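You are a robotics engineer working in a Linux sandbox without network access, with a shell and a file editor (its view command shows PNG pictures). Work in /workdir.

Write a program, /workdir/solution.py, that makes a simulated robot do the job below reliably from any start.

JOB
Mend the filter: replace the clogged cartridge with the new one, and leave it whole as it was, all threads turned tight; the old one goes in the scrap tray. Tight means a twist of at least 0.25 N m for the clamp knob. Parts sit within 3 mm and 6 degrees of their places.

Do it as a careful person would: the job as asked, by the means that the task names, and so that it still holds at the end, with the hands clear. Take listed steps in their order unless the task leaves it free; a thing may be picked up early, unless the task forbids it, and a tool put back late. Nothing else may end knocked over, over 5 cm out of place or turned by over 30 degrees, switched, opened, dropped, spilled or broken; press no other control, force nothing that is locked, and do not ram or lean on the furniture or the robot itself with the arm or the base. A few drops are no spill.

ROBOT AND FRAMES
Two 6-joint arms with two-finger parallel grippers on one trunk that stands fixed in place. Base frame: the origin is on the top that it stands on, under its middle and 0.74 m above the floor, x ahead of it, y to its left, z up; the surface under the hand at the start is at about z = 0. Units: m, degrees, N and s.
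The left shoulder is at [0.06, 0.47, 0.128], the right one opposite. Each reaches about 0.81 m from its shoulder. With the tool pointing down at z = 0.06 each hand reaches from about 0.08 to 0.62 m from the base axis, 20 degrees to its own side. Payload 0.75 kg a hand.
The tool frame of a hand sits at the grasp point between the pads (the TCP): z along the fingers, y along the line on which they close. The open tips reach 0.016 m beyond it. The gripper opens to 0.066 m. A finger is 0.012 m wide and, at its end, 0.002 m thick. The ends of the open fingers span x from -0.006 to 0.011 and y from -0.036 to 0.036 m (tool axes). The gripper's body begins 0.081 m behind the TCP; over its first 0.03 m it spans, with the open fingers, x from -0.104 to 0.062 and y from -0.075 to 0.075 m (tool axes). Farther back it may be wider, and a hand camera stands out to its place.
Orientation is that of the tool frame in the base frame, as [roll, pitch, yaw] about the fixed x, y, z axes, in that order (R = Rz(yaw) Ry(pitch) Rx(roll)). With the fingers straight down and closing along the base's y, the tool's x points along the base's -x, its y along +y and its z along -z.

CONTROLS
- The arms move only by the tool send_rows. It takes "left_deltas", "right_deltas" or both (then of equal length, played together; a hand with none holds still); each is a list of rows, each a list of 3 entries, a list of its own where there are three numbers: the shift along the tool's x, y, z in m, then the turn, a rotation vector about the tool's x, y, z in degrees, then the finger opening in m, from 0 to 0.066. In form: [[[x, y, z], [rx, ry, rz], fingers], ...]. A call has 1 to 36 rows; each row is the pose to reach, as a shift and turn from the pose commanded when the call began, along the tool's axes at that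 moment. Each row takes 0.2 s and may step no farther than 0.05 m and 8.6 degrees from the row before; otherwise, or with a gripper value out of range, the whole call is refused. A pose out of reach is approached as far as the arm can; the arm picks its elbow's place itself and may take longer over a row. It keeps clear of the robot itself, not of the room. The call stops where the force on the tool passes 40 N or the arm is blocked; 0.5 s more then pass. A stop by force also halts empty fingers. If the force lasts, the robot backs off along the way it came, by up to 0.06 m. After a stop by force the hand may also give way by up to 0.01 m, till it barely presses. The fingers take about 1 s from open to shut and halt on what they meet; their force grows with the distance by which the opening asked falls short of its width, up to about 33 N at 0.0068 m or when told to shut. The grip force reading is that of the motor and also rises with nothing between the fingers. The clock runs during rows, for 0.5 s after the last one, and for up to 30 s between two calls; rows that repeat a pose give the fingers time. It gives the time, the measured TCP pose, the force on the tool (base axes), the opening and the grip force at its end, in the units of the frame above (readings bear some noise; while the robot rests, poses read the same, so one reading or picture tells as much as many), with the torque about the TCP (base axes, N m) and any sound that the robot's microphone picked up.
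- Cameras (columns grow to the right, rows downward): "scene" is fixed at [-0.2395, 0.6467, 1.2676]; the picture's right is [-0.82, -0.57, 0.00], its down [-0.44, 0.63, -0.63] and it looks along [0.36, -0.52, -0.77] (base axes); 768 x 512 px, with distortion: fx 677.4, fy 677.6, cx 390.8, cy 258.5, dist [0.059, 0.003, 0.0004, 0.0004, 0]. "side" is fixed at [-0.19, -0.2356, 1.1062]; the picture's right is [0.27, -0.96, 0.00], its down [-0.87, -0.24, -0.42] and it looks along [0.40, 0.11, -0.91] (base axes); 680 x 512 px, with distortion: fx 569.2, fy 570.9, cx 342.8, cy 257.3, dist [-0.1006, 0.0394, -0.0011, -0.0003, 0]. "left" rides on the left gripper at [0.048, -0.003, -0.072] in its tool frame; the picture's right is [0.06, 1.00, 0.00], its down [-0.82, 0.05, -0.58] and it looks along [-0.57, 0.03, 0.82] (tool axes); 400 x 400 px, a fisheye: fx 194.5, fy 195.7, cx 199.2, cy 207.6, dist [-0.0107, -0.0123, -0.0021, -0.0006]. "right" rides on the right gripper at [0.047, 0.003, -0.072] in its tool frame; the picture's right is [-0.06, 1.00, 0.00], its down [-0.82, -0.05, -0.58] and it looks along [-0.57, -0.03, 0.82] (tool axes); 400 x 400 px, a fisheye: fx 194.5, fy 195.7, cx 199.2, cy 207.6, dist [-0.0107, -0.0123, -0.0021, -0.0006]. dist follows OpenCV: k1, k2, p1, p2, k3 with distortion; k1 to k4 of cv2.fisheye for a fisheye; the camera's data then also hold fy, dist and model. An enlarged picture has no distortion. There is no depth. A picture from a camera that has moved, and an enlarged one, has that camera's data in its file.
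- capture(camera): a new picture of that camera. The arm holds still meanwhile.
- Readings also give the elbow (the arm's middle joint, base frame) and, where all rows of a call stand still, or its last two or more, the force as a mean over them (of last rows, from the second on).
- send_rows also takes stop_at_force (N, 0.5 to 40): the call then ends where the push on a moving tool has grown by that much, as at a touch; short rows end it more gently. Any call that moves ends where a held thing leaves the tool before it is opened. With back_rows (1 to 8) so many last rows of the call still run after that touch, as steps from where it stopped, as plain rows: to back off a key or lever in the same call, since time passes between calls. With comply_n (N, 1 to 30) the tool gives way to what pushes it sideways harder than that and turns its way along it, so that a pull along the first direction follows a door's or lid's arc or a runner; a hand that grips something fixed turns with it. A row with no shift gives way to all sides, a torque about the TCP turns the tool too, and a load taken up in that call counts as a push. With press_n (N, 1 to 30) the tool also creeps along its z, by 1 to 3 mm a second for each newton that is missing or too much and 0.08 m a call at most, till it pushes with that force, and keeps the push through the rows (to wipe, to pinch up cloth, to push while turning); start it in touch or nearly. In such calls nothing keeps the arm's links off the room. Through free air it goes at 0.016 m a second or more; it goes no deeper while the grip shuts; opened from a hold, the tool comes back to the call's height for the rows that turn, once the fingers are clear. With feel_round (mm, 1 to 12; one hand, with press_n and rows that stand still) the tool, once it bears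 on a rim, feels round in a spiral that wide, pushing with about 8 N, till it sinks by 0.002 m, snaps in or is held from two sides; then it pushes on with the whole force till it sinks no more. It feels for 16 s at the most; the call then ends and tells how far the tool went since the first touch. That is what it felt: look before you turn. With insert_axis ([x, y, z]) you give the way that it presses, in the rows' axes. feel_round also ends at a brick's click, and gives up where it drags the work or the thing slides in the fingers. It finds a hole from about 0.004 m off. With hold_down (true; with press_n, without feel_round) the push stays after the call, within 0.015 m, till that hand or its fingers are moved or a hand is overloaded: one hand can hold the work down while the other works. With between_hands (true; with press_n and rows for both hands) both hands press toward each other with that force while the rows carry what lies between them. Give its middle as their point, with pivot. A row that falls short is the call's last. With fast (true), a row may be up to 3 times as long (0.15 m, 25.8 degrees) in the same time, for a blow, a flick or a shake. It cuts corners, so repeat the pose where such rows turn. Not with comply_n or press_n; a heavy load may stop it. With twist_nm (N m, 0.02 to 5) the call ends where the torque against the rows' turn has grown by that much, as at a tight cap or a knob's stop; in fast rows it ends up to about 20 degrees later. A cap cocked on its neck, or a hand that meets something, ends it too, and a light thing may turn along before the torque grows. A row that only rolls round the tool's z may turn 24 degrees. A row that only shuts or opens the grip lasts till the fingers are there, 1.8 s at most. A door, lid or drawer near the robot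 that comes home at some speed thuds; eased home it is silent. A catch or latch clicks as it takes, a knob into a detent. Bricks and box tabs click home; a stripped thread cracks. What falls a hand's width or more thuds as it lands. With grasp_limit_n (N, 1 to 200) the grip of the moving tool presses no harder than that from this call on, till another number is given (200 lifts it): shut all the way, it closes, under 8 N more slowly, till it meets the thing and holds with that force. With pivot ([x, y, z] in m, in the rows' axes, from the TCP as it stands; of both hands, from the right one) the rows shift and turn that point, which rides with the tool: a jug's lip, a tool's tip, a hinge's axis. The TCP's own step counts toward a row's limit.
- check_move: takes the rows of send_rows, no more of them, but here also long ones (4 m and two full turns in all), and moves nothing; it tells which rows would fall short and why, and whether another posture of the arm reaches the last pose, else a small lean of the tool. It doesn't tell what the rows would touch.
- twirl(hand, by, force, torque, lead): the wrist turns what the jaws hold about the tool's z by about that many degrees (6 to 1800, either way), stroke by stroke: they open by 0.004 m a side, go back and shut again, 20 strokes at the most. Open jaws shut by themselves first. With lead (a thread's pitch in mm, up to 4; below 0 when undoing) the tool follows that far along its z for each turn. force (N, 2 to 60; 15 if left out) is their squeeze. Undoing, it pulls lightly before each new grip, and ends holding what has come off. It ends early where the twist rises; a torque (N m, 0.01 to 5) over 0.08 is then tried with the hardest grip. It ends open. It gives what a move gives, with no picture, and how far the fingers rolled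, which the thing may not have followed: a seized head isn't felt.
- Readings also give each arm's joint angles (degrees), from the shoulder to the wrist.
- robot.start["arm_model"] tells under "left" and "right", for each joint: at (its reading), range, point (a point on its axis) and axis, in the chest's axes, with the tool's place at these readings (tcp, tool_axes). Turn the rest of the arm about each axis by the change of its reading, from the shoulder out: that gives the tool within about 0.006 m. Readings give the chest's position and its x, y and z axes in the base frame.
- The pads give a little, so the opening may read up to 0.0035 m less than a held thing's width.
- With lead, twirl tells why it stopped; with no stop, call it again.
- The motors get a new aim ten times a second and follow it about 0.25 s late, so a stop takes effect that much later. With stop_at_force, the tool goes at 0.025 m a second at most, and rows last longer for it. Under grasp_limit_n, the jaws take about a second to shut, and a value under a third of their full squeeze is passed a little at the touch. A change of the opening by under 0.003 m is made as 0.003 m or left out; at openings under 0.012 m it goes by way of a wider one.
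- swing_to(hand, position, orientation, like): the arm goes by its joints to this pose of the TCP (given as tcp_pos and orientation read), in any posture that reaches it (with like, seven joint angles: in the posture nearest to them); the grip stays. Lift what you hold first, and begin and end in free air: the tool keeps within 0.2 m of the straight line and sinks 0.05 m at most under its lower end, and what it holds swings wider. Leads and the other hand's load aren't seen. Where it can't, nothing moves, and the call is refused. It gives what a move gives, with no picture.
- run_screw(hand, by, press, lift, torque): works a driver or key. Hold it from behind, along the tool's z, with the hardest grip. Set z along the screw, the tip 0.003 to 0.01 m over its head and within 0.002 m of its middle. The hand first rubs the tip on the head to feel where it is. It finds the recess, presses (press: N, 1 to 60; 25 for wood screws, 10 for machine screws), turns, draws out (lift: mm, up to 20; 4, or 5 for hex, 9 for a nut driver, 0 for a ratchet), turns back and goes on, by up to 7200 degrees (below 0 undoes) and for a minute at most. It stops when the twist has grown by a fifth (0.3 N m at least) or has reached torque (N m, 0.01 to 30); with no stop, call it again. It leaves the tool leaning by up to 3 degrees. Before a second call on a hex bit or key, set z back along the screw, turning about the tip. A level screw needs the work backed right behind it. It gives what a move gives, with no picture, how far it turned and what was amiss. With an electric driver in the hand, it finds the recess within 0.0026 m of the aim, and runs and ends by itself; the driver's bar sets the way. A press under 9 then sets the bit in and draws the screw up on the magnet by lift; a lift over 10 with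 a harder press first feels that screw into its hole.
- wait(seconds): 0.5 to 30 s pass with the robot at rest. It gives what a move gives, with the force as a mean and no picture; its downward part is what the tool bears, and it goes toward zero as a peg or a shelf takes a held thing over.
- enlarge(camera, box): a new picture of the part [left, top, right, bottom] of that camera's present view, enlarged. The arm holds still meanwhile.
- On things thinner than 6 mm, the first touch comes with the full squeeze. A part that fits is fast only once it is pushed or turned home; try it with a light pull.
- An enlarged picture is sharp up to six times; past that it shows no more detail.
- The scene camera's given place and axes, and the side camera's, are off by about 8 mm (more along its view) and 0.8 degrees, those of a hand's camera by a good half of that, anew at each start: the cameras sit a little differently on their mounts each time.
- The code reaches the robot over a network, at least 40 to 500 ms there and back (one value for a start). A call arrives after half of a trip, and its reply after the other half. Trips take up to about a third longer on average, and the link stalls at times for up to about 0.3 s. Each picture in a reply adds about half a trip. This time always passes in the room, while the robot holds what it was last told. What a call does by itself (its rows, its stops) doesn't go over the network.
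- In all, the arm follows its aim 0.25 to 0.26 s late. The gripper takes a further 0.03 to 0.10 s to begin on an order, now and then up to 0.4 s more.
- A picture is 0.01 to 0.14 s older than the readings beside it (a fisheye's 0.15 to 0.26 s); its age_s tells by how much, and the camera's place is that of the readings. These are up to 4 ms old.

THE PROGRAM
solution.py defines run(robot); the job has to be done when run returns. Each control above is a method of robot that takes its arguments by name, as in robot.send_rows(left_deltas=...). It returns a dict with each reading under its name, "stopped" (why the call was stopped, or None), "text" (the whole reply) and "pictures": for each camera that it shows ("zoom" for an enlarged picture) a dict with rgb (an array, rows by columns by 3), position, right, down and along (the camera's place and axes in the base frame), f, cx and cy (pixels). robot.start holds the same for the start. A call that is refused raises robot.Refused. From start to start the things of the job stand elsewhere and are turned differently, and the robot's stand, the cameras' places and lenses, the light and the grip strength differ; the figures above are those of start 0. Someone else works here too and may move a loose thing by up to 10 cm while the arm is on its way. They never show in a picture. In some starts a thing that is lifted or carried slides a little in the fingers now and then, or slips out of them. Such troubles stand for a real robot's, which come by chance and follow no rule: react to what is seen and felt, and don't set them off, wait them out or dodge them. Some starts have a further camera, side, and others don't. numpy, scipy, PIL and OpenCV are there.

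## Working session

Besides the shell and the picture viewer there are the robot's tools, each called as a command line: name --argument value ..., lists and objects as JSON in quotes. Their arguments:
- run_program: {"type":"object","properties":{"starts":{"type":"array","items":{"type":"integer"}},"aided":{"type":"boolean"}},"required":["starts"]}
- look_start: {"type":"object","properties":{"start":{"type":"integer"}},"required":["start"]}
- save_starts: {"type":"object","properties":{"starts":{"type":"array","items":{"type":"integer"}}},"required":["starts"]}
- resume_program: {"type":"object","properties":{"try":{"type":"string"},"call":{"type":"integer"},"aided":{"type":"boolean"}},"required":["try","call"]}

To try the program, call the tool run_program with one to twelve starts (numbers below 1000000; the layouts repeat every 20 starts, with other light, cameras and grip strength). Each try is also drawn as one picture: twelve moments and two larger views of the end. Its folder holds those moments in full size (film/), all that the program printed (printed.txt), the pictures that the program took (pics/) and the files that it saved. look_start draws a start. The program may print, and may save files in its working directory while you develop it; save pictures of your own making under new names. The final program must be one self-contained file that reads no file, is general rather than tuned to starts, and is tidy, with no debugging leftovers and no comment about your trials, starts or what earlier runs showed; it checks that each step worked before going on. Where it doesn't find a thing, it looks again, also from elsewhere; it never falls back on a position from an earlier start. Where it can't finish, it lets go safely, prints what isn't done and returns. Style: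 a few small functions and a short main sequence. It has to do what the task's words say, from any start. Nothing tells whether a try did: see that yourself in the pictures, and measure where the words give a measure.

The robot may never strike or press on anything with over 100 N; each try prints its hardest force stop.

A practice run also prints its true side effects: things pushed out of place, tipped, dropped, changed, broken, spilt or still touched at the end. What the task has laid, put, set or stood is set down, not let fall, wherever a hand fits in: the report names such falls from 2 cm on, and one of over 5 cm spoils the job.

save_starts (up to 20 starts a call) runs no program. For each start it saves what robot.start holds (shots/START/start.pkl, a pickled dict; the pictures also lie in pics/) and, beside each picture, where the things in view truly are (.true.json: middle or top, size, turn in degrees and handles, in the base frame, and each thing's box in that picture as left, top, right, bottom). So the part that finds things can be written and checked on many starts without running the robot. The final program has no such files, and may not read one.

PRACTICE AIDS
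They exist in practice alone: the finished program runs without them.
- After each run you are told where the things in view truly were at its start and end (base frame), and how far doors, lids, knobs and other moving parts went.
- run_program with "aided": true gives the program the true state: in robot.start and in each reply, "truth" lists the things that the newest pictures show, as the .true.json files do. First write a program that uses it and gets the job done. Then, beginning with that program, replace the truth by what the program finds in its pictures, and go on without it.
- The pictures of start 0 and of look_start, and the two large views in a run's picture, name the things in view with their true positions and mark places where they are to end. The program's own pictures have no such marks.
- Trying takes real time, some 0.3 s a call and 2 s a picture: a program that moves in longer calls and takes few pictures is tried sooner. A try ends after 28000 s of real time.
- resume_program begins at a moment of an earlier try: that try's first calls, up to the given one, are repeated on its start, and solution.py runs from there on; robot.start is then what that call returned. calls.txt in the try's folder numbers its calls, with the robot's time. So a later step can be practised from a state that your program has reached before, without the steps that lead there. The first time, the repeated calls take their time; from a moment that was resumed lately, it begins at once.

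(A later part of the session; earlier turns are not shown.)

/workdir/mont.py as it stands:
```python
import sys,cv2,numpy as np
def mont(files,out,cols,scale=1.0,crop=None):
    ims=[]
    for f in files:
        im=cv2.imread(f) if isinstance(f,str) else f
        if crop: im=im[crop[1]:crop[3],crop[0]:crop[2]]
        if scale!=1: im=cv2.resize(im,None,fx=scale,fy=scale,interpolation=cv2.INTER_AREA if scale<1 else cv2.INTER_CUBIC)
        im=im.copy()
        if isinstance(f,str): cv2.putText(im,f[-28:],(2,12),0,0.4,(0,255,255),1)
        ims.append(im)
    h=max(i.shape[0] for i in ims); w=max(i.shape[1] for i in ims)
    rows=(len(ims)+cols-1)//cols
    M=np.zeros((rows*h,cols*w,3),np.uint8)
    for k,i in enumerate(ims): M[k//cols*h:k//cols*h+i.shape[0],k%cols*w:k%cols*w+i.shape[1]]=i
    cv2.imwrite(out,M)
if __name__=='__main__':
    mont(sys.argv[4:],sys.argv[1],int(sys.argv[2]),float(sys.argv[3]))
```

View /workdir/v/a.png

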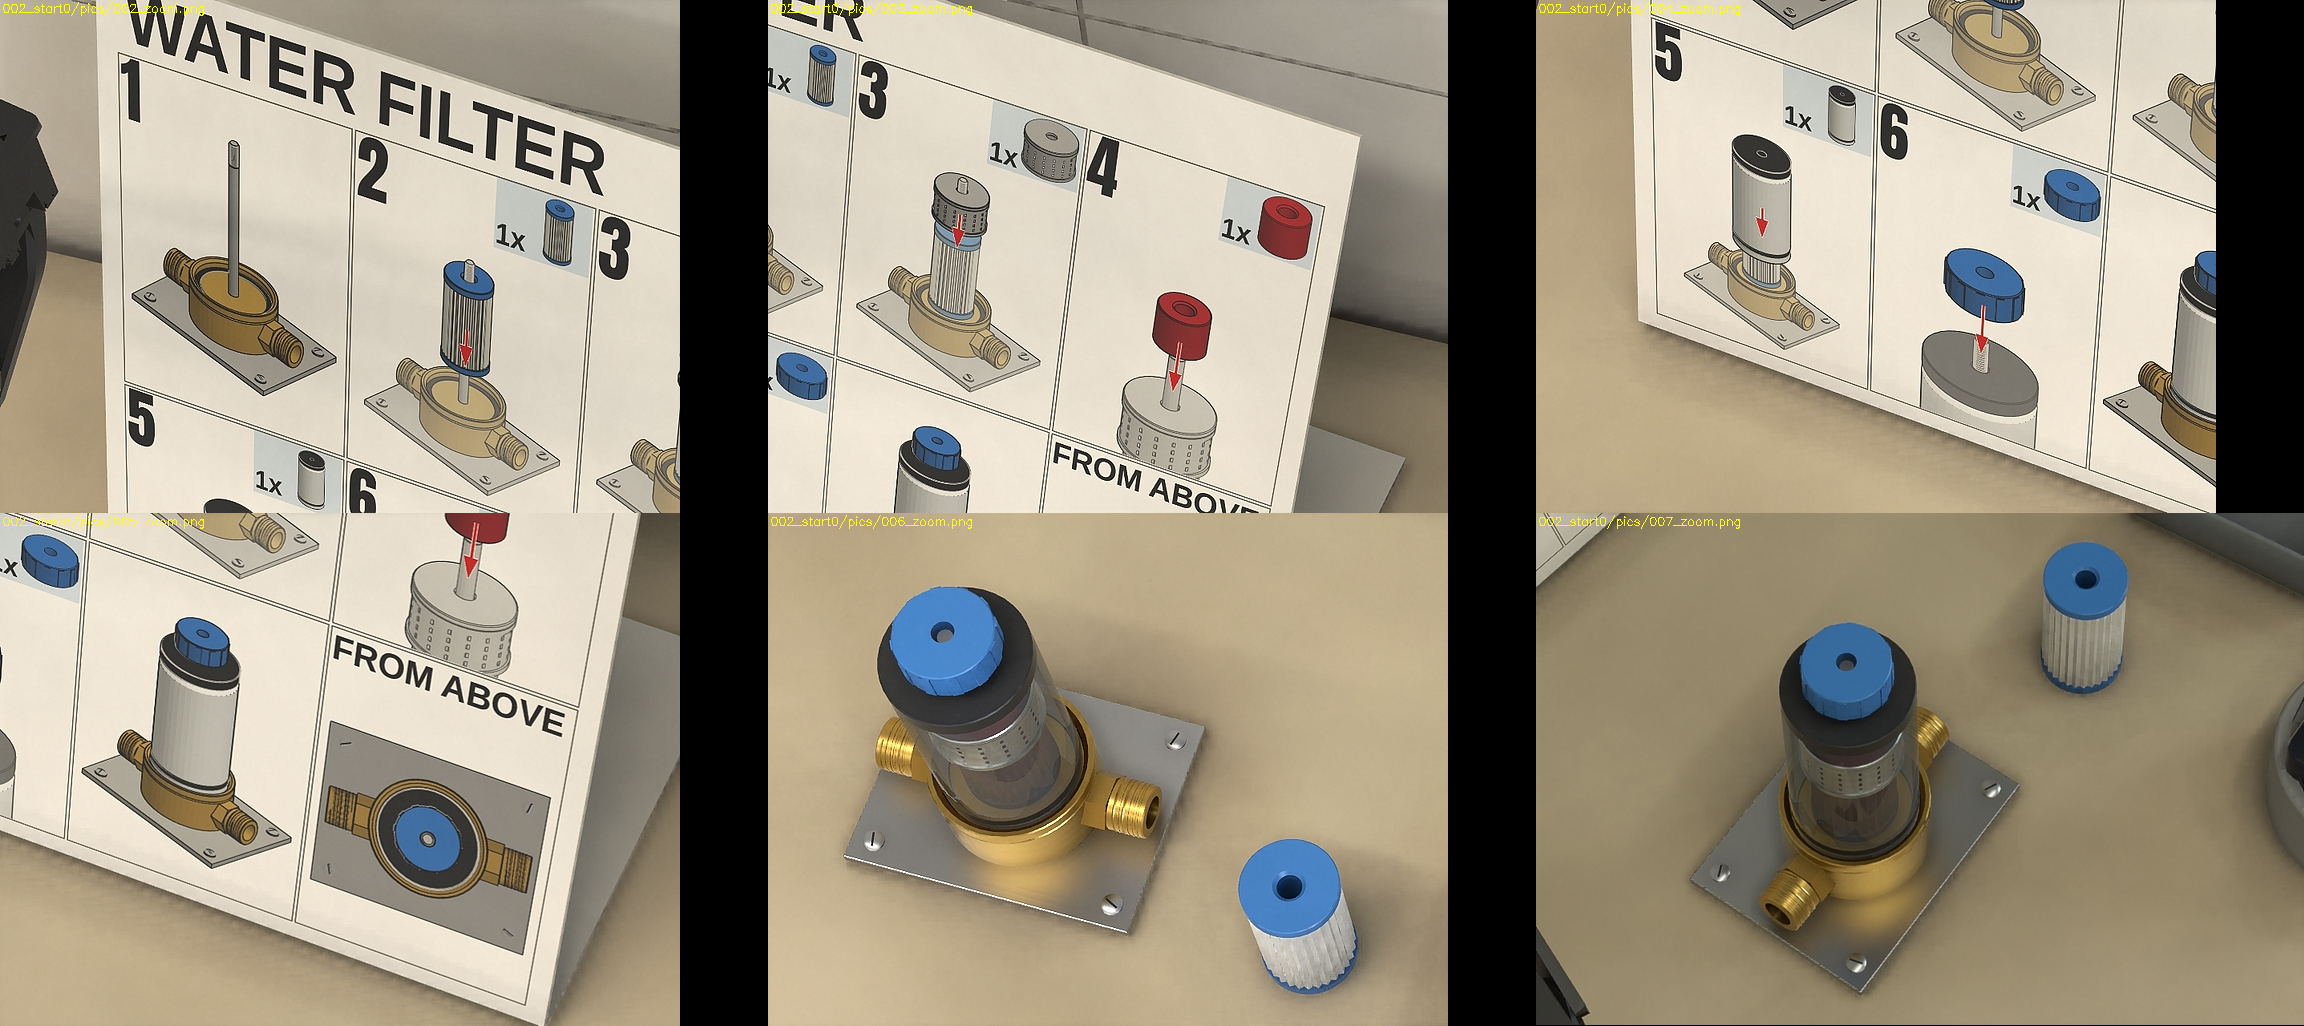

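```bash
cd /workdir && cat > solution.py <<'E'
import numpy as np, time
from scipy.spatial.transform import Rotation as Rot
def pose(r,h): return np.array(r[h+'_tcp_pos']), Rot.from_euler('xyz',r[h+'_orientation'],degrees=True).as_matrix()
def down(yaw): return Rot.from_euler('z',yaw,degrees=True).as_matrix()@np.diag([-1,1,-1.])
class Arm:
    def __init__(s,robot,h):
        s.robot=robot;s.h=h;s.r=robot.start;s.p,s.R=pose(s.r,h);s.g=0.066
    def go(s,p,R=None,step=0.03,hold=0,**kw):
        R=s.R if R is None else R; p=np.array(p,float)
        d=s.R.T@(p-s.p); w=Rot.from_matrix(s.R.T@R).as_rotvec(degrees=True)
        n=int(max(1,np.ceil(np.linalg.norm(d)/step),np.ceil(np.linalg.norm(w)/8)))
        rows=[[list(d*k/n),list(w*k/n),s.g] for k in range(1,n+1)]
        rows+=[rows[-1]]*hold
        t=time.time()
        s.r=s.robot.send_rows(**{s.h+'_deltas':rows},**kw)
        s.p,s.R=p,R
        pm,Rm=pose(s.r,s.h)
        print('cmd',p.round(4),'err mm',((pm-p)*1e3).round(1),'rot',Rot.from_matrix(Rm@R.T).as_rotvec(degrees=True).round(1),s.r[s.h+'_joint angles'],s.r[s.h+'_ft_force'],s.r['stopped'],list(s.r['pictures']),s.r['time_s'],round(time.time()-t,2))
def run(robot):
    print([a for a in dir(robot) if not a.startswith('_')])
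    L=Arm(robot,'left')
    L.go([0.185,0.15,0.28],down(-69))
    print(L.r['text']); print(L.r.keys())
    r=robot.capture(camera='left'); print(r['text'],r.keys()); print(r.get('truth'))
    robot.capture(camera='scene')
    L.go([0.185,0.15,0.22])
    robot.capture(camera='left')
    robot.enlarge(camera='left',box=[100,30,300,230])
    L.go([0.185,0.15,0.22],hold=5)
    for ax in range(3):
        for k in [1,2,3,4,5,6,5,4,3,2,1,0,-1,-2,-3,-4,-5,-6,0]:
            p=np.array([0.185,0.15,0.22]);p[ax]+=k*0.001
            L.go(p)
    L.go([0.185,0.15,0.19])
    robot.capture(camera='left')
    robot.enlarge(camera='left',box=[100,60,300,260])
    robot.enlarge(camera='scene',box=[230,200,480,450])
    robot.enlarge(camera='side',box=[70,120,290,320])
E
```

```text
(no output)
```

run_program --starts '[0]' --aided true

```text
start 0: the program ran to its end; ended at 53 s after 69 calls; force stops 0; side effects: none; picture: runs/003_start0/film.png
truly, at the start (base frame, m): new cartridge middle [0.152, 0.015, 0.036], turned -60.0 degrees; strainer hood middle [0.185, 0.15, 0.092], turned -90.0 degrees; spacer ring middle [0.185, 0.15, 0.115], turned -90.0 degrees; filter bowl middle [0.185, 0.15, 0.082], turned -90.0 degrees; clamp knob middle [0.185, 0.15, 0.144], turned -90.0 degrees; clogged cartridge middle [0.185, 0.15, 0.066], turned -90.0 degrees; scrap tray top [0.131, -0.143, 0.004], turned -175.0 degrees; leaflet middle [0.492, 0.201, 0.133], turned -97.0 degrees
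truly, at the end (base frame, m): new cartridge middle [0.152, 0.015, 0.036], turned -60.0 degrees; strainer hood middle [0.185, 0.15, 0.092], turned -90.0 degrees; filter bowl middle [0.185, 0.15, 0.082], turned -90.0 degrees; clamp knob middle [0.185, 0.15, 0.144], turned -90.0 degrees; clogged cartridge middle [0.185, 0.15, 0.066], turned -90.0 degrees; scrap tray top [0.131, -0.143, 0.004], turned -175.0 degrees; leaflet middle [0.492, 0.201, 0.133], turned -97.0 degrees; scrap tray middle [0.131, -0.143, 0.018], turned -175.0 degrees
2.9, -1.4] None [] 38.8 0.38
cmd [0.185 0.15  0.224] err mm [-0.7  0.7 -7.3] rot [ 1.6 -0.1  0.3] [69.1, -2.2, 0.0, 94.8, -0.7, 88.8, 0.4] [0.2, -2.7, -3.8] None [] 39.6 0.41
cmd [0.185 0.15  0.225] err mm [-0.7  0.7 -8.3] rot [ 1.6 -0.1  0.3] [69.1, -2.2, 0.0, 94.8, -0.7, 88.8, 0.4] [-0.2, -1.3, -3.5] None [] 40.4 0.38
cmd [0.185 0.15  0.226] err mm [-0.8  1.1 -8.9] rot [ 1.7 -0.1  0.3] [69.1, -2.2, 0.0, 94.8, -0.7, 89.0, 0.4] [-0.8, 0.5, -4.7] None [] 41.2 0.4
cmd [0.185 0.15  0.225] err mm [-0.8  1.1 -7.9] rot [ 1.7 -0.1  0.3] [69.1, -2.2, 0.0, 94.8, -0.7, 89.0, 0.4] [-1.0, 0.6, -5.2] None [] 42.0 0.39
cmd [0.185 0.15  0.224] err mm [-0.7  0.8 -6.9] rot [ 1.6 -0.1  0.3] [69.1, -2.2, 0.0, 94.8, -0.7, 88.9, 0.4] [0.5, -3.2, -1.2] None [] 42.8 0.64
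cmd [0.185 0.15  0.223] err mm [-0.6  0.6 -5.4] rot [ 1.4 -0.2  0.3] [69.1, -2.3, 0.0, 94.8, -0.7, 88.8, 0.4] [1.8, -5.8, 0.4] None [] 43.6 0.4
cmd [0.185 0.15  0.222] err mm [-0.5  0.1 -4. ] rot [ 1.1 -0.3  0.3] [69.1, -2.4, 0.0, 94.8, -0.7, 88.6, 0.4] [2.5, -7.4, 1.6] None [] 44.4 0.41
cmd [0.185 0.15  0.221] err mm [-0.1 -0.7 -3.2] rot [ 0.9 -0.4  0.3] [69.1, -2.4, 0.0, 94.8, -0.7, 88.3, 0.4] [2.4, -7.3, 3.8] None [] 45.2 0.39
cmd [0.185 0.15  0.22 ] err mm [-0.2 -0.5 -3.7] rot [ 0.9 -0.4  0.3] [69.1, -2.4, 0.0, 95.1, -0.7, 88.1, 0.4] [2.7, -8.2, 3.8] None [] 46.0 0.39
cmd [0.185 0.15  0.219] err mm [-0.1 -0.4 -3.5] rot [ 1.  -0.4  0.3] [69.1, -2.4, 0.0, 95.3, -0.7, 87.9, 0.4] [3.1, -8.3, 3.7] None [] 46.7 0.39
cmd [0.185 0.15  0.218] err mm [ 0.  -1.  -3.1] rot [ 0.8 -0.4  0.3] [69.1, -2.4, 0.0, 95.4, -0.7, 87.7, 0.4] [2.9, -7.5, 3.7] None [] 47.5 0.39
cmd [0.185 0.15  0.217] err mm [ 0.1 -1.2 -2.3] rot [ 0.7 -0.5  0.3] [69.1, -2.4, 0.0, 95.4, -0.7, 87.5, 0.4] [2.3, -5.7, 4.3] None [] 48.3 0.63
cmd [0.185 0.15  0.216] err mm [-0.1 -1.1 -2.6] rot [ 0.7 -0.5  0.3] [69.1, -2.4, 0.0, 95.6, -0.7, 87.3, 0.4] [1.9, -6.6, 3.3] None [] 49.1 0.41
cmd [0.185 0.15  0.215] err mm [ 0.2 -1.2 -2.3] rot [ 0.7 -0.5  0.3] [69.1, -2.4, 0.0, 95.8, -0.7, 87.1, 0.4] [2.3, -6.6, 3.1] None [] 49.9 0.39
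cmd [0.185 0.15  0.214] err mm [ 0.3 -1.2 -2.2] rot [ 0.7 -0.5  0.3] [69.1, -2.4, 0.0, 96.0, -0.7, 87.0, 0.4] [1.1, -6.7, 2.6] None [] 50.7 0.41
cmd [0.185 0.15  0.22 ] err mm [-1.   1.1 -7.4] rot [ 1.5 -0.2  0.3] [69.1, -2.4, 0.0, 95.9, -0.7, 87.8, 0.4] [-1.4, 3.4, -5.2] None [] 51.5 0.41
cmd [0.185 0.15  0.19 ] err mm [-0.1 -0.6  0.6] rot [ 0.3 -0.6  0.2] [69.1, -2.4, 0.0, 100.0, -0.7, 82.5, 0.4] [0.9, -3.8, 2.7] None [] 52.3 0.44
```

```bash
cd /workdir && d=$(ls -d runs/* | tail -1); cat $d/printed.txt; ls $d/pics; python3 mont.py v/a.png 3 0.9 $(ls $d/pics/*.png | grep -v 000_ | tail -6)
```

```text
['Refused', 'start']
cmd [0.185 0.15  0.28 ] err mm [ 3.1  2.1 -0.5] rot [ 0.9 -0.4  0.7] [68.4, -2.0, 0.0, 82.5, -0.7, 100.2, -0.1] [-3.2, 8.1, -5.6] None [] 2.6 1.3
time_s: 2.6
left_tcp_pos: [0.1881, 0.1521, 0.2795]
left_orientation: [179.3, -0.7, 111.7]
left_ft_force: [-3.2, 8.1, -5.6]
left_moment: [-0.04, 0.08, 0.06]
left_gripper_width: 0.0659
left_finger_force: 0.0
left_joint angles: [68.4, -2.0, 0.0, 82.5, -0.7, 100.2, -0.1]
left_elbow: [0.0781, 0.4238, 0.4299]
right_tcp_pos: [0.2999, -0.4696, 0.3239]
right_orientation: [-179.9, -1.1, -179.5]
right_ft_force: [-1.8, 0.3, -2.6]
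right_moment: [0.08, -0.08, 0.02]
right_gripper_width: 0.0659
right_finger_force: 0.0
right_joint angles: [0.2, -19.1, 0.0, 91.1, -0.2, 109.1, -0.3]
right_elbow: [0.0181, -0.4699, 0.431]
left joints allow a turn about the tool's z of: [170.0, -170.0]
chest position: [-0.0001, 0.0, 0.1278]
chest axes: [[1.0, 0.0, 0.0], [0.0, 1.0, 0.0], [0.0, 0.0, 1.0]]
dict_keys(['stopped', 'text', 'time_s', 'left_tcp_pos', 'left_orientation', 'left_ft_force', 'left_moment', 'left_gripper_width', 'left_finger_force', 'left_joint angles', 'left_elbow', 'right_tcp_pos', 'right_orientation', 'right_ft_force', 'right_moment', 'right_gripper_width', 'right_finger_force', 'right_joint angles', 'right_elbow', "left joints allow a turn about the tool's z of", 'chest position', 'chest axes', 'truth', 'pictures'])
taken dict_keys(['stopped', 'text', 'taken', 'truth', 'pictures'])
[{'name': 'new cartridge', 'centre': [0.152, 0.015, 0.036], 'size': [0.039, 0.039, 0.072], 'yaw': -60.0, 'tilt': 0, 'foot_top_z': [0.0, 0.072]}, {'name': 'strainer hood', 'centre': [0.185, 0.15, 0.092], 'size': [0.046, 0.046, 0.027], 'yaw': -90.0, 'tilt': 0, 'foot_top_z': [0.078, 0.105]}, {'name': 'filter bowl', 'centre': [0.185, 0.15, 0.082], 'size': [0.058, 0.058, 0.104], 'yaw': -90.0, 'tilt': 0, 'foot_top_z': [0.03, 0.134]}, {'name': 'clamp knob', 'centre': [0.185, 0.15, 0.144], 'size': [0.038, 0.038, 0.02], 'yaw': -90.0, 'tilt': 0, 'foot_top_z': [0.134, 0.154]}, {'name': 'clogged cartridge', 'centre': [0.185, 0.15, 0.066], 'size': [0.039, 0.039, 0.072], 'yaw': -90.0, 'tilt': 0, 'foot_top_z': [0.03, 0.102]}, {'name': 'scrap tray', 'top': [0.131, -0.143, 0.004], 'size': [0.118, 0.138], 'yaw': -175.0}, {'name': 'leaflet', 'centre': [0.492, 0.201, 0.133], 'size': [0.42, 0.193, 0.265], 'yaw': -97.0, 'tilt': 0, 'foot_top_z':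 [0.0, 0.265]}, {'name': 'scrap tray', 'centre': [0.131, -0.143, 0.018], 'size': [0.13, 0.15, 0.035], 'yaw': -175.0, 'tilt': 0, 'foot_top_z': [0.0, 0.035]}]
cmd [0.185 0.15  0.22 ] err mm [ 3.9  1.  -0.8] rot [ 1.1 -0.3  0.5] [68.4, -2.3, 0.0, 94.5, -0.7, 88.8, -0.1] [4.0, -8.5, 2.6] None [] 4.1 0.6
cmd [0.185 0.15  0.22 ] err mm [ 3.8  1.1 -0.9] rot [ 1.  -0.4  0.5] [68.4, -2.4, 0.0, 94.6, -0.7, 88.7, -0.1] [3.9, -8.8, 3.4] None [] 6.2 0.84
cmd [0.186 0.15  0.22 ] err mm [ 3.   1.  -1.7] rot [ 1.  -0.4  0.5] [68.4, -2.4, 0.0, 94.7, -0.7, 88.5, -0.1] [3.5, -8.6, 3.8] None [] 7.0 0.4
cmd [0.187 0.15  0.22 ] err mm [ 2.1  0.7 -1.7] rot [ 0.9 -0.4  0.5] [68.4, -2.4, 0.0, 94.7, -0.7, 88.4, -0.1] [3.2, -6.3, 3.1] None [] 7.7 0.39
cmd [0.188 0.15  0.22 ] err mm [ 1.2  0.7 -1.7] rot [ 0.9 -0.4  0.5] [68.4, -2.4, 0.0, 94.7, -0.7, 88.4, -0.1] [0.3, -1.6, 0.3] None [] 8.5 0.4
cmd [0.189 0.15  0.22 ] err mm [ 0.3  0.2 -1.8] rot [ 0.7 -0.5  0.4] [68.4, -2.4, 0.0, 94.7, -0.7, 88.2, -0.2] [0.0, -3.0, 2.3] None [] 9.3 0.64
cmd [0.19 0.15 0.22] err mm [-0.7  0.2 -1.8] rot [ 0.7 -0.5  0.4] [68.4, -2.4, 0.0, 94.7, -0.7, 88.2, -0.2] [1.5, -2.4, 0.8] None [] 10.1 0.4
cmd [0.191 0.15  0.22 ] err mm [-0.5  0.4 -1.6] rot [ 0.7 -0.5  0.2] [68.2, -2.4, 0.0, 94.7, -0.7, 88.2, -0.6] [-1.6, -0.3, 0.0] None [] 10.9 0.39
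cmd [0.19 0.15 0.22] err mm [ 0.5  0.4 -1.6] rot [ 0.7 -0.5  0.2] [68.2, -2.4, 0.0, 94.7, -0.7, 88.2, -0.6] [0.8, -0.2, 1.3] None [] 11.7 0.43
cmd [0.189 0.15  0.22 ] err mm [ 1.5  0.3 -1.6] rot [ 0.7 -0.5  0.2] [68.2, -2.4, 0.0, 94.7, -0.7, 88.2, -0.6] [2.4, -2.6, 2.6] None [] 12.5 0.45
cmd [0.188 0.15  0.22 ] err mm [ 1.5  0.3 -1.7] rot [ 0.7 -0.5  0.2] [68.4, -2.4, 0.0, 94.7, -0.7, 88.2, -0.4] [3.2, -1.4, 2.2] None [] 13.3 0.45
cmd [0.187 0.15  0.22 ] err mm [ 1.9 -0.2 -1.8] rot [ 0.7 -0.5  0.2] [68.5, -2.4, 0.0, 94.7, -0.7, 88.2, -0.3] [2.6, -2.1, 1.1] None [] 14.1 0.45
cmd [0.186 0.15  0.22 ] err mm [ 1.8 -0.5 -1.8] rot [ 0.7 -0.5  0.3] [68.7, -2.4, 0.0, 94.7, -0.7, 88.2, -0.1] [3.9, -6.6, 3.1] None [] 14.9 0.66
cmd [0.185 0.15  0.22 ] err mm [ 2.8 -0.5 -1.8] rot [ 0.7 -0.5  0.3] [68.7, -2.4, 0.0, 94.7, -0.7, 88.2, -0.1] [4.0, -4.9, 2.9] None [] 15.7 0.43
cmd [0.184 0.15  0.22 ] err mm [ 2.7 -0.6 -2.4] rot [ 0.8 -0.4  0.3] [68.9, -2.4, 0.0, 94.9, -0.7, 88.2, 0.1] [3.3, -7.7, 2.4] None [] 16.5 0.43
cmd [0.183 0.15  0.22 ] err mm [ 3.7 -0.6 -2.5] rot [ 0.8 -0.4  0.3] [68.9, -2.4, 0.0, 94.9, -0.7, 88.2, 0.1] [3.2, -7.4, 3.8] None [] 17.3 0.43
cmd [0.182 0.15  0.22 ] err mm [ 3.6 -0.9 -2.6] rot [ 0.8 -0.4  0.3] [69.0, -2.4, 0.0, 94.9, -0.7, 88.2, 0.3] [2.3, -5.2, 2.7] None [] 18.1 0.46
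cmd [0.181 0.15  0.22 ] err mm [ 3.4 -1.  -2.9] rot [ 0.9 -0.4  0.3] [69.3, -2.3, 0.0, 94.9, -0.7, 88.2, 0.5] [2.2, -4.5, 1.7] None [] 18.9 0.44
cmd [0.18 0.15 0.22] err mm [ 3.  -1.7 -2.8] rot [ 0.9 -0.4  0.3] [69.5, -2.3, 0.0, 94.9, -0.7, 88.2, 0.7] [4.1, -8.4, 2.0] None [] 19.7 0.44
cmd [0.179 0.15  0.22 ] err mm [ 3.1 -0.8 -2.6] rot [ 0.9 -0.4  0.3] [69.6, -2.5, 0.0, 95.1, -0.7, 88.2, 0.8] [4.4, -8.1, 3.0] None [] 20.5 0.65
cmd [0.185 0.15  0.22 ] err mm [-1.7 -0.4 -3. ] rot [ 0.9 -0.4  0.3] [69.4, -2.6, 0.0, 95.2, -0.7, 88.1, 0.7] [1.2, -4.2, 1.8] None [] 21.3 0.41
cmd [0.185 0.151 0.22 ] err mm [-1.6 -1.3 -3. ] rot [ 0.9 -0.4  0.3] [69.4, -2.6, 0.0, 95.2, -0.7, 88.1, 0.6] [-0.3, -4.1, 1.6] None [] 22.1 0.36
cmd [0.185 0.152 0.22 ] err mm [-0.9 -2.2 -2.8] rot [ 0.8 -0.4  0.3] [69.2, -2.6, 0.0, 95.2, -0.7, 88.1, 0.5] [1.2, -6.8, 3.3] None [] 22.9 0.36
cmd [0.185 0.153 0.22 ] err mm [-0.6 -2.3 -3.6] rot [ 1.  -0.4  0.3] [69.1, -2.6, 0.0, 95.3, -0.7, 88.1, 0.4] [2.8, -8.7, 3.0] None [] 23.7 0.38
cmd [0.185 0.154 0.22 ] err mm [-0.5 -1.7 -3.5] rot [ 1.  -0.4  0.3] [69.1, -2.9, 0.0, 95.6, -0.7, 88.1, 0.3] [3.2, -8.9, 3.9] None [] 24.5 0.38
cmd [0.185 0.155 0.22 ] err mm [-0.3 -1.9 -4. ] rot [ 1.  -0.4  0.3] [68.9, -3.0, 0.0, 95.9, -0.7, 87.9, 0.2] [2.9, -8.8, 3.6] None [] 25.2 0.37
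cmd [0.185 0.156 0.22 ] err mm [-0.3 -2.8 -3.6] rot [ 0.9 -0.4  0.3] [68.9, -3.1, 0.0, 95.9, -0.7, 87.9, 0.2] [2.4, -8.5, 4.1] None [] 26.1 0.59
cmd [0.185 0.155 0.22 ] err mm [-0.3 -1.8 -3.6] rot [ 0.9 -0.4  0.3] [68.9, -3.1, 0.0, 95.9, -0.7, 87.9, 0.2] [2.0, -7.6, 2.3] None [] 26.8 0.43
cmd [0.185 0.154 0.22 ] err mm [-0.3 -0.9 -3.6] rot [ 0.9 -0.4  0.3] [68.9, -3.1, 0.0, 95.9, -0.7, 87.9, 0.2] [0.5, -5.8, 0.3] None [] 27.6 0.42
cmd [0.185 0.153 0.22 ] err mm [-0.3  0.1 -3.6] rot [ 0.9 -0.4  0.3] [68.9, -3.1, 0.0, 95.9, -0.7, 87.9, 0.2] [1.1, -1.9, -1.5] None [] 28.4 0.39
cmd [0.185 0.152 0.22 ] err mm [-0.3  1.1 -3.6] rot [ 0.9 -0.4  0.3] [68.9, -3.1, 0.0, 95.9, -0.7, 87.9, 0.2] [-0.1, -1.6, -0.8] None [] 29.2 0.37
cmd [0.185 0.151 0.22 ] err mm [-0.3  2.2 -3.7] rot [ 0.9 -0.4  0.3] [68.9, -3.1, 0.0, 95.9, -0.7, 87.9, 0.2] [-0.8, 2.4, -3.3] None [] 30.0 0.38
cmd [0.185 0.15  0.22 ] err mm [-0.3  3.3 -3.7] rot [ 0.9 -0.4  0.3] [68.9, -3.1, 0.0, 95.9, -0.7, 87.9, 0.2] [-2.4, 6.8, -5.0] None [] 30.8 0.38
cmd [0.185 0.149 0.22 ] err mm [-0.1  3.6 -2.9] rot [ 0.8 -0.4  0.3] [68.9, -3.1, 0.0, 95.8, -0.7, 87.9, 0.2] [-2.9, 8.3, -5.2] None [] 31.6 0.59
cmd [0.185 0.148 0.22 ] err mm [ 0.4  3.7 -3.3] rot [ 0.8 -0.4  0.3] [68.9, -2.8, 0.0, 95.5, -0.7, 87.9, 0.2] [-1.6, 8.2, -4.5] None [] 32.4 0.37
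cmd [0.185 0.147 0.22 ] err mm [ 0.8  3.7 -3.6] rot [ 0.8 -0.4  0.3] [68.9, -2.7, 0.0, 95.4, -0.7, 87.9, 0.2] [-2.3, 8.6, -3.9] None [] 33.2 0.38
cmd [0.185 0.146 0.22 ] err mm [ 1.   4.3 -3.8] rot [ 0.8 -0.4  0.3] [68.9, -2.5, 0.0, 95.3, -0.7, 87.9, 0.2] [-2.0, 8.9, -4.5] None [] 34.0 0.38
cmd [0.185 0.145 0.22 ] err mm [ 0.7  4.4 -4.1] rot [ 0.9 -0.4  0.3] [69.0, -2.4, 0.0, 95.2, -0.7, 87.9, 0.3] [-2.2, 8.3, -4.0] None [] 34.8 0.4
cmd [0.185 0.144 0.22 ] err mm [ 0.3  4.3 -3.3] rot [ 0.8 -0.4  0.3] [69.1, -2.2, 0.0, 94.8, -0.7, 88.0, 0.4] [-2.3, 7.7, -4.5] None [] 35.6 0.42
cmd [0.185 0.15  0.22 ] err mm [ 0.3 -1.7 -3.2] rot [ 0.8 -0.4  0.3] [69.1, -2.2, 0.0, 94.8, -0.7, 88.0, 0.4] [1.8, -6.4, 0.8] None [] 36.4 0.42
cmd [0.185 0.15  0.221] err mm [ 0.1 -1.4 -4.2] rot [ 1.  -0.4  0.3] [69.1, -2.2, 0.0, 94.8, -0.7, 88.2, 0.4] [1.2, -4.7, 0.7] None [] 37.2 0.61
cmd [0.185 0.15  0.222] err mm [ 0.1 -1.4 -5.2] rot [ 1.  -0.4  0.3] [69.1, -2.2, 0.0, 94.8, -0.7, 88.2, 0.4] [0.8, -4.7, -0.5] None [] 38.0 0.4
cmd [0.185 0.15  0.223] err mm [-0.2 -0.6 -6.3] rot [ 1.2 -0.3  0.3] [69.1, -2.2, 0.0, 94.8, -0.7, 88.4, 0.4] [0.3, -2.9, -1.4] None [] 38.8 0.38
cmd [0.185 0.15  0.224] err mm [-0.7  0.7 -7.3] rot [ 1.6 -0.1  0.3] [69.1, -2.2, 0.0, 94.8, -0.7, 88.8, 0.4] [0.2, -2.7, -3.8] None [] 39.6 0.41
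cmd [0.185 0.15  0.225] err mm [-0.7  0.7 -8.3] rot [ 1.6 -0.1  0.3] [69.1, -2.2, 0.0, 94.8, -0.7, 88.8, 0.4] [-0.2, -1.3, -3.5] None [] 40.4 0.38
cmd [0.185 0.15  0.226] err mm [-0.8  1.1 -8.9] rot [ 1.7 -0.1  0.3] [69.1, -2.2, 0.0, 94.8, -0.7, 89.0, 0.4] [-0.8, 0.5, -4.7] None [] 41.2 0.4
cmd [0.185 0.15  0.225] err mm [-0.8  1.1 -7.9] rot [ 1.7 -0.1  0.3] [69.1, -2.2, 0.0, 94.8, -0.7, 89.0, 0.4] [-1.0, 0.6, -5.2] None [] 42.0 0.39
cmd [0.185 0.15  0.224] err mm [-0.7  0.8 -6.9] rot [ 1.6 -0.1  0.3] [69.1, -2.2, 0.0, 94.8, -0.7, 88.9, 0.4] [0.5, -3.2, -1.2] None [] 42.8 0.64
cmd [0.185 0.15  0.223] err mm [-0.6  0.6 -5.4] rot [ 1.4 -0.2  0.3] [69.1, -2.3, 0.0, 94.8, -0.7, 88.8, 0.4] [1.8, -5.8, 0.4] None [] 43.6 0.4
cmd [0.185 0.15  0.222] err mm [-0.5  0.1 -4. ] rot [ 1.1 -0.3  0.3] [69.1, -2.4, 0.0, 94.8, -0.7, 88.6, 0.4] [2.5, -7.4, 1.6] None [] 44.4 0.41
cmd [0.185 0.15  0.221] err mm [-0.1 -0.7 -3.2] rot [ 0.9 -0.4  0.3] [69.1, -2.4, 0.0, 94.8, -0.7, 88.3, 0.4] [2.4, -7.3, 3.8] None [] 45.2 0.39
cmd [0.185 0.15  0.22 ] err mm [-0.2 -0.5 -3.7] rot [ 0.9 -0.4  0.3] [69.1, -2.4, 0.0, 95.1, -0.7, 88.1, 0.4] [2.7, -8.2, 3.8] None [] 46.0 0.39
cmd [0.185 0.15  0.219] err mm [-0.1 -0.4 -3.5] rot [ 1.  -0.4  0.3] [69.1, -2.4, 0.0, 95.3, -0.7, 87.9, 0.4] [3.1, -8.3, 3.7] None [] 46.7 0.39
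cmd [0.185 0.15  0.218] err mm [ 0.  -1.  -3.1] rot [ 0.8 -0.4  0.3] [69.1, -2.4, 0.0, 95.4, -0.7, 87.7, 0.4] [2.9, -7.5, 3.7] None [] 47.5 0.39
cmd [0.185 0.15  0.217] err mm [ 0.1 -1.2 -2.3] rot [ 0.7 -0.5  0.3] [69.1, -2.4, 0.0, 95.4, -0.7, 87.5, 0.4] [2.3, -5.7, 4.3] None [] 48.3 0.63
cmd [0.185 0.15  0.216] err mm [-0.1 -1.1 -2.6] rot [ 0.7 -0.5  0.3] [69.1, -2.4, 0.0, 95.6, -0.7, 87.3, 0.4] [1.9, -6.6, 3.3] None [] 49.1 0.41
cmd [0.185 0.15  0.215] err mm [ 0.2 -1.2 -2.3] rot [ 0.7 -0.5  0.3] [69.1, -2.4, 0.0, 95.8, -0.7, 87.1, 0.4] [2.3, -6.6, 3.1] None [] 49.9 0.39
cmd [0.185 0.15  0.214] err mm [ 0.3 -1.2 -2.2] rot [ 0.7 -0.5  0.3] [69.1, -2.4, 0.0, 96.0, -0.7, 87.0, 0.4] [1.1, -6.7, 2.6] None [] 50.7 0.41
cmd [0.185 0.15  0.22 ] err mm [-1.   1.1 -7.4] rot [ 1.5 -0.2  0.3] [69.1, -2.4, 0.0, 95.9, -0.7, 87.8, 0.4] [-1.4, 3.4, -5.2] None [] 51.5 0.41
cmd [0.185 0.15  0.19 ] err mm [-0.1 -0.6  0.6] rot [ 0.3 -0.6  0.2] [69.1, -2.4, 0.0, 100.0, -0.7, 82.5, 0.4] [0.9, -3.8, 2.7] None [] 52.3 0.44
000_left.json
000_left.png
000_right.json
000_right.png
000_scene.json
000_scene.png
000_side.json
000_side.png
002_left.json
002_left.png
003_scene.json
003_scene.png
005_left.json
005_left.png
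006_zoom.json
006_zoom.png
074_left.json
074_left.png
075_zoom.json
075_zoom.png
076_zoom.json
076_zoom.png
078_zoom.json
078_zoom.png
```

View /workdir/v/a.png

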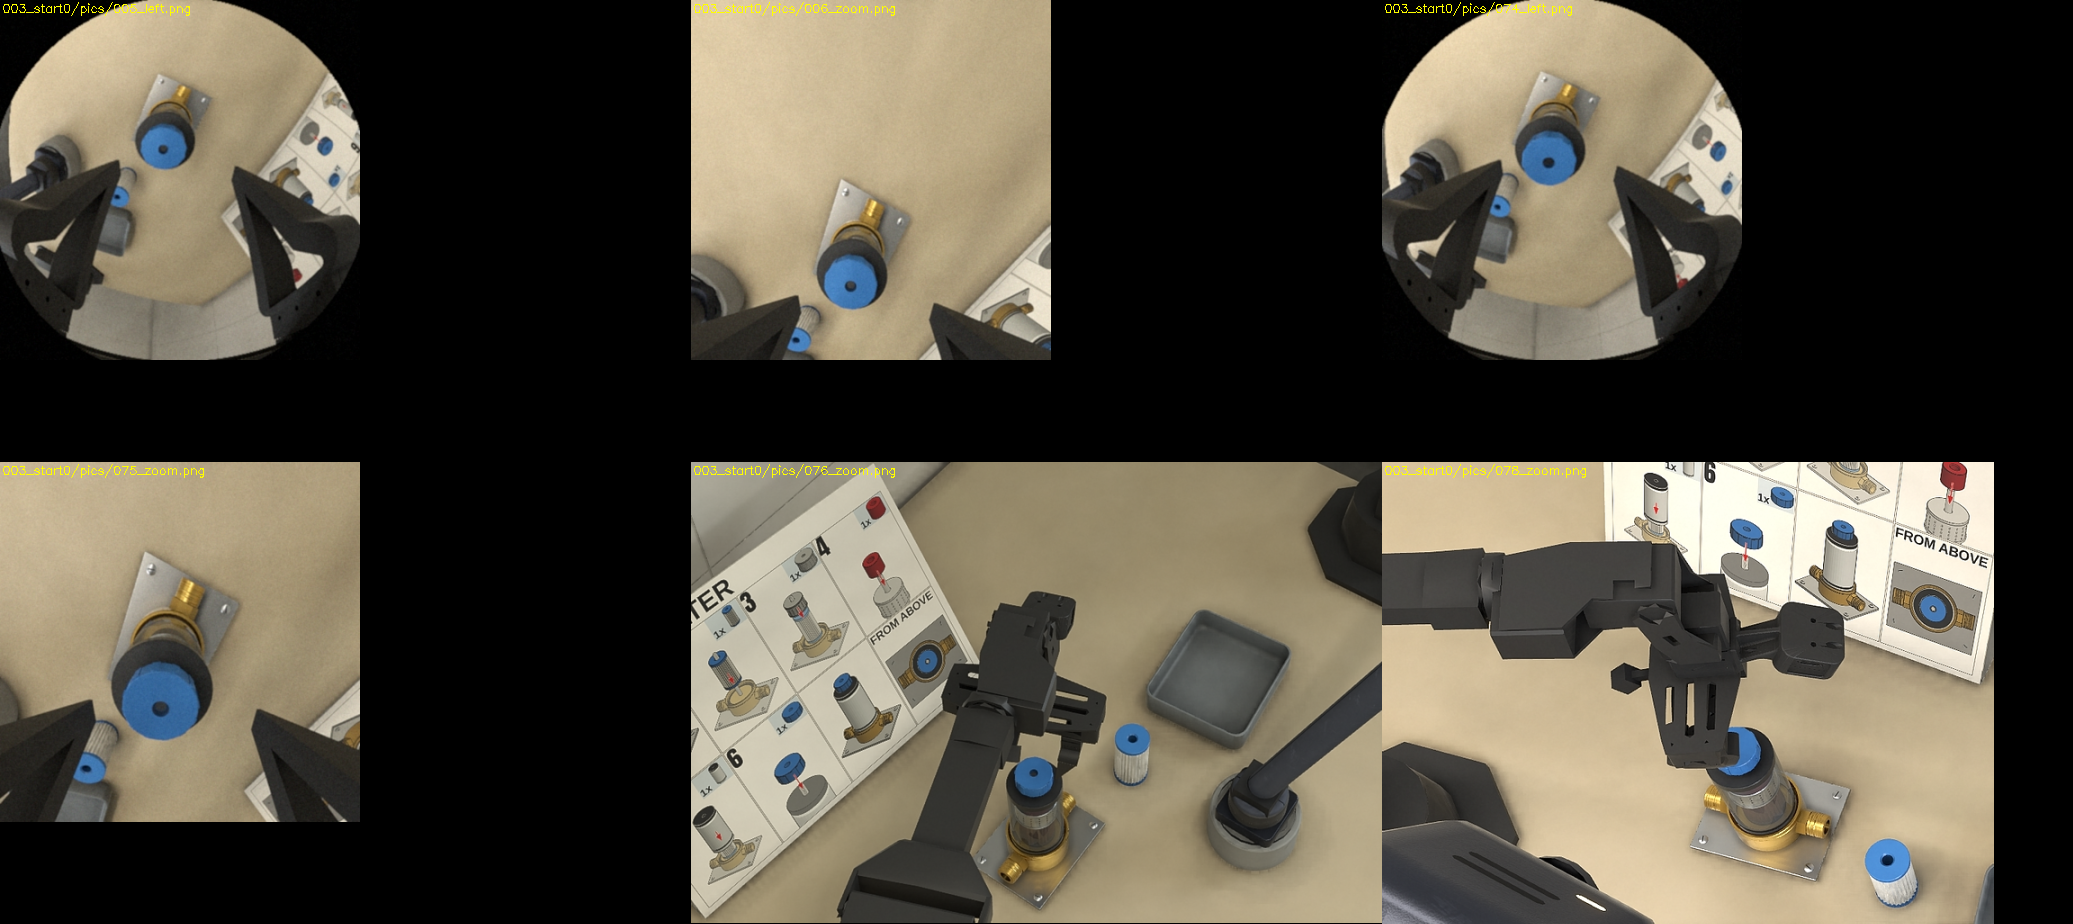

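```bash
cd /workdir && d=runs/003_start0; cat $d/pics/075_zoom.json; echo; cat $d/pics/074_left.json; echo; python3 mont.py v/a.png 2 2 $d/pics/074_left.png $d/pics/075_zoom.png; python3 - <<'E'
import pickle,numpy as np
from scipy.spatial.transform import Rotation as Rot
for s in range(20):
    st=pickle.load(open(f'shots/{s}/start.pkl','rb'))
    o=[]
    for h in ('left','right'):
        p=st['pictures'][h]; R=Rot.from_euler('xyz',st[h+'_orientation'],degrees=True).as_matrix()
        o.append((R.T@(p['position']-st[h+'_tcp_pos'])).round(4));o.append((R.T@p['along']).round(3))
    q=st['pictures']['scene']
    print(s,p['rgb'].shape[:2],p['f'],p['cx'],p['cy'],p.get('model'),*o,q['rgb'].shape[:2],q['f'],st['pictures']['side']['rgb'].shape[:2],st['pictures']['side']['f'])
E
```

```text
{"position": [0.165, 0.1914, 0.261], "right": [0.9086, 0.4174, 0.0135], "down": [0.3344, -0.7463, 0.5756], "along": [0.2502, -0.5184, -0.8177], "f": 263.9, "cx": 197.7, "cy": 306.6, "age_s": 0.198}
{"position": [0.165, 0.1914, 0.2612], "right": [0.9086, 0.4174, 0.0135], "down": [0.3344, -0.7463, 0.5756], "along": [0.2502, -0.5184, -0.8177], "f": 194.5, "cx": 199.2, "cy": 207.6, "fy": 195.7, "dist": [-0.0107, -0.0123, -0.0021, -0.0006], "model": "fisheye", "age_s": 0.225}
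0 (400, 400) 194.5 199.2 207.6 fisheye [ 0.0465 -0.0023 -0.0713] [-0.575  0.033  0.817] [ 0.0476  0.0028 -0.0714] [-0.575 -0.035  0.818] (512, 768) 677.4 (512, 680) 569.2
1 (400, 400) 194.5 199.2 207.6 fisheye [ 0.0466 -0.0028 -0.0715] [-0.573  0.034  0.819] [ 0.0478  0.0029 -0.0715] [-0.574 -0.036  0.818] (512, 768) 605.6 (512, 680) 618.5
2 (400, 400) 194.5 199.2 207.6 fisheye [ 0.0463 -0.0025 -0.0712] [-0.572  0.034  0.819] [ 0.0476  0.0024 -0.0714] [-0.573 -0.034  0.819] (512, 768) 677.4 (512, 680) 618.5
3 (400, 400) 194.5 199.2 207.6 fisheye [ 0.0464 -0.0025 -0.0715] [-0.574  0.034  0.818] [ 0.0476  0.0025 -0.0715] [-0.574 -0.034  0.818] (512, 768) 677.4 (512, 680) 557.0
4 (400, 400) 194.5 199.2 207.6 fisheye [ 0.0466 -0.0025 -0.0712] [-0.573  0.033  0.819] [ 0.0477  0.0028 -0.0714] [-0.574 -0.034  0.818] (512, 768) 677.4 (512, 680) 485.1
5 (400, 400) 194.5 199.2 207.6 fisheye [ 0.0465 -0.0026 -0.0712] [-0.572  0.034  0.819] [ 0.0476  0.0024 -0.0716] [-0.572 -0.035  0.819] (512, 768) 677.4 (512, 680) 588.8
6 (400, 400) 194.5 199.2 207.6 fisheye [ 0.0461 -0.0027 -0.0711] [-0.577  0.035  0.816] [ 0.0476  0.0028 -0.0713] [-0.576 -0.035  0.816] (512, 768) 607.6 (512, 680) 618.5
7 (400, 400) 194.5 199.2 207.6 fisheye [ 0.0465 -0.0025 -0.071 ] [-0.575  0.034  0.817] [ 0.0474  0.0028 -0.0716] [-0.574 -0.035  0.818] (512, 768) 677.4 (512, 680) 562.4
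8 (400, 400) 194.5 199.2 207.6 fisheye [ 0.0462 -0.0027 -0.0714] [-0.574  0.037  0.818] [ 0.0478  0.0028 -0.0716] [-0.575 -0.032  0.818] (512, 768) 677.4 (512, 680) 618.5
9 (400, 400) 194.5 199.2 207.6 fisheye [ 0.0466 -0.0026 -0.0713] [-0.573  0.034  0.819] [ 0.0476  0.0025 -0.0715] [-0.574 -0.034  0.818] (512, 768) 675.8 (512, 680) 618.5
10 (400, 400) 194.5 199.2 207.6 fisheye [ 0.0464 -0.0025 -0.0711] [-0.574  0.032  0.818] [ 0.0475  0.0023 -0.0715] [-0.575 -0.035  0.818] (512, 768) 630.6 (512, 680) 618.5
11 (400, 400) 194.5 199.2 207.6 fisheye [ 0.0465 -0.0026 -0.0713] [-0.573  0.033  0.819] [ 0.0475  0.0025 -0.0716] [-0.574 -0.035  0.818] (512, 768) 677.4 (512, 680) 606.1
12 (400, 400) 194.5 199.2 207.6 fisheye [ 0.0465 -0.0023 -0.0714] [-0.574  0.035  0.818] [ 0.0476  0.0029 -0.0716] [-0.574 -0.034  0.818] (512, 768) 677.4 (512, 680) 591.4
13 (400, 400) 194.5 199.2 207.6 fisheye [ 0.0464 -0.0025 -0.0713] [-0.574  0.036  0.818] [ 0.0478  0.0026 -0.0715] [-0.575 -0.034  0.818] (512, 768) 677.4 (512, 680) 449.8
14 (400, 400) 194.5 199.2 207.6 fisheye [ 0.0463 -0.0028 -0.0713] [-0.574  0.035  0.818] [ 0.0477  0.0029 -0.0715] [-0.575 -0.035  0.817] (512, 768) 677.4 (512, 680) 554.8
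15 (400, 400) 194.5 199.2 207.6 fisheye [ 0.0464 -0.0024 -0.0711] [-0.573  0.032  0.819] [ 0.0479  0.0026 -0.0716] [-0.574 -0.037  0.818] (512, 768) 677.4 (512, 680) 591.4
16 (400, 400) 194.5 199.2 207.6 fisheye [ 0.0467 -0.0025 -0.071 ] [-0.573  0.036  0.819] [ 0.0475  0.0029 -0.0716] [-0.573 -0.035  0.819] (512, 768) 677.4 (512, 680) 618.5
17 (400, 400) 194.5 199.2 207.6 fisheye [ 0.0465 -0.0026 -0.071 ] [-0.575  0.034  0.818] [ 0.0476  0.0026 -0.0715] [-0.575 -0.034  0.818] (512, 768) 677.4 (512, 680) 618.5
18 (400, 400) 194.5 199.2 207.6 fisheye [ 0.0464 -0.0029 -0.0714] [-0.574  0.035  0.818] [ 0.0474  0.0024 -0.0715] [-0.575 -0.033  0.818] (512, 768) 677.4 (512, 680) 618.5
19 (400, 400) 194.5 199.2 207.6 fisheye [ 0.0465 -0.0024 -0.0712] [-0.576  0.036  0.817] [ 0.0477  0.0027 -0.0719] [-0.575 -0.034  0.818] (512, 768) 620.6 (512, 680) 618.5
```

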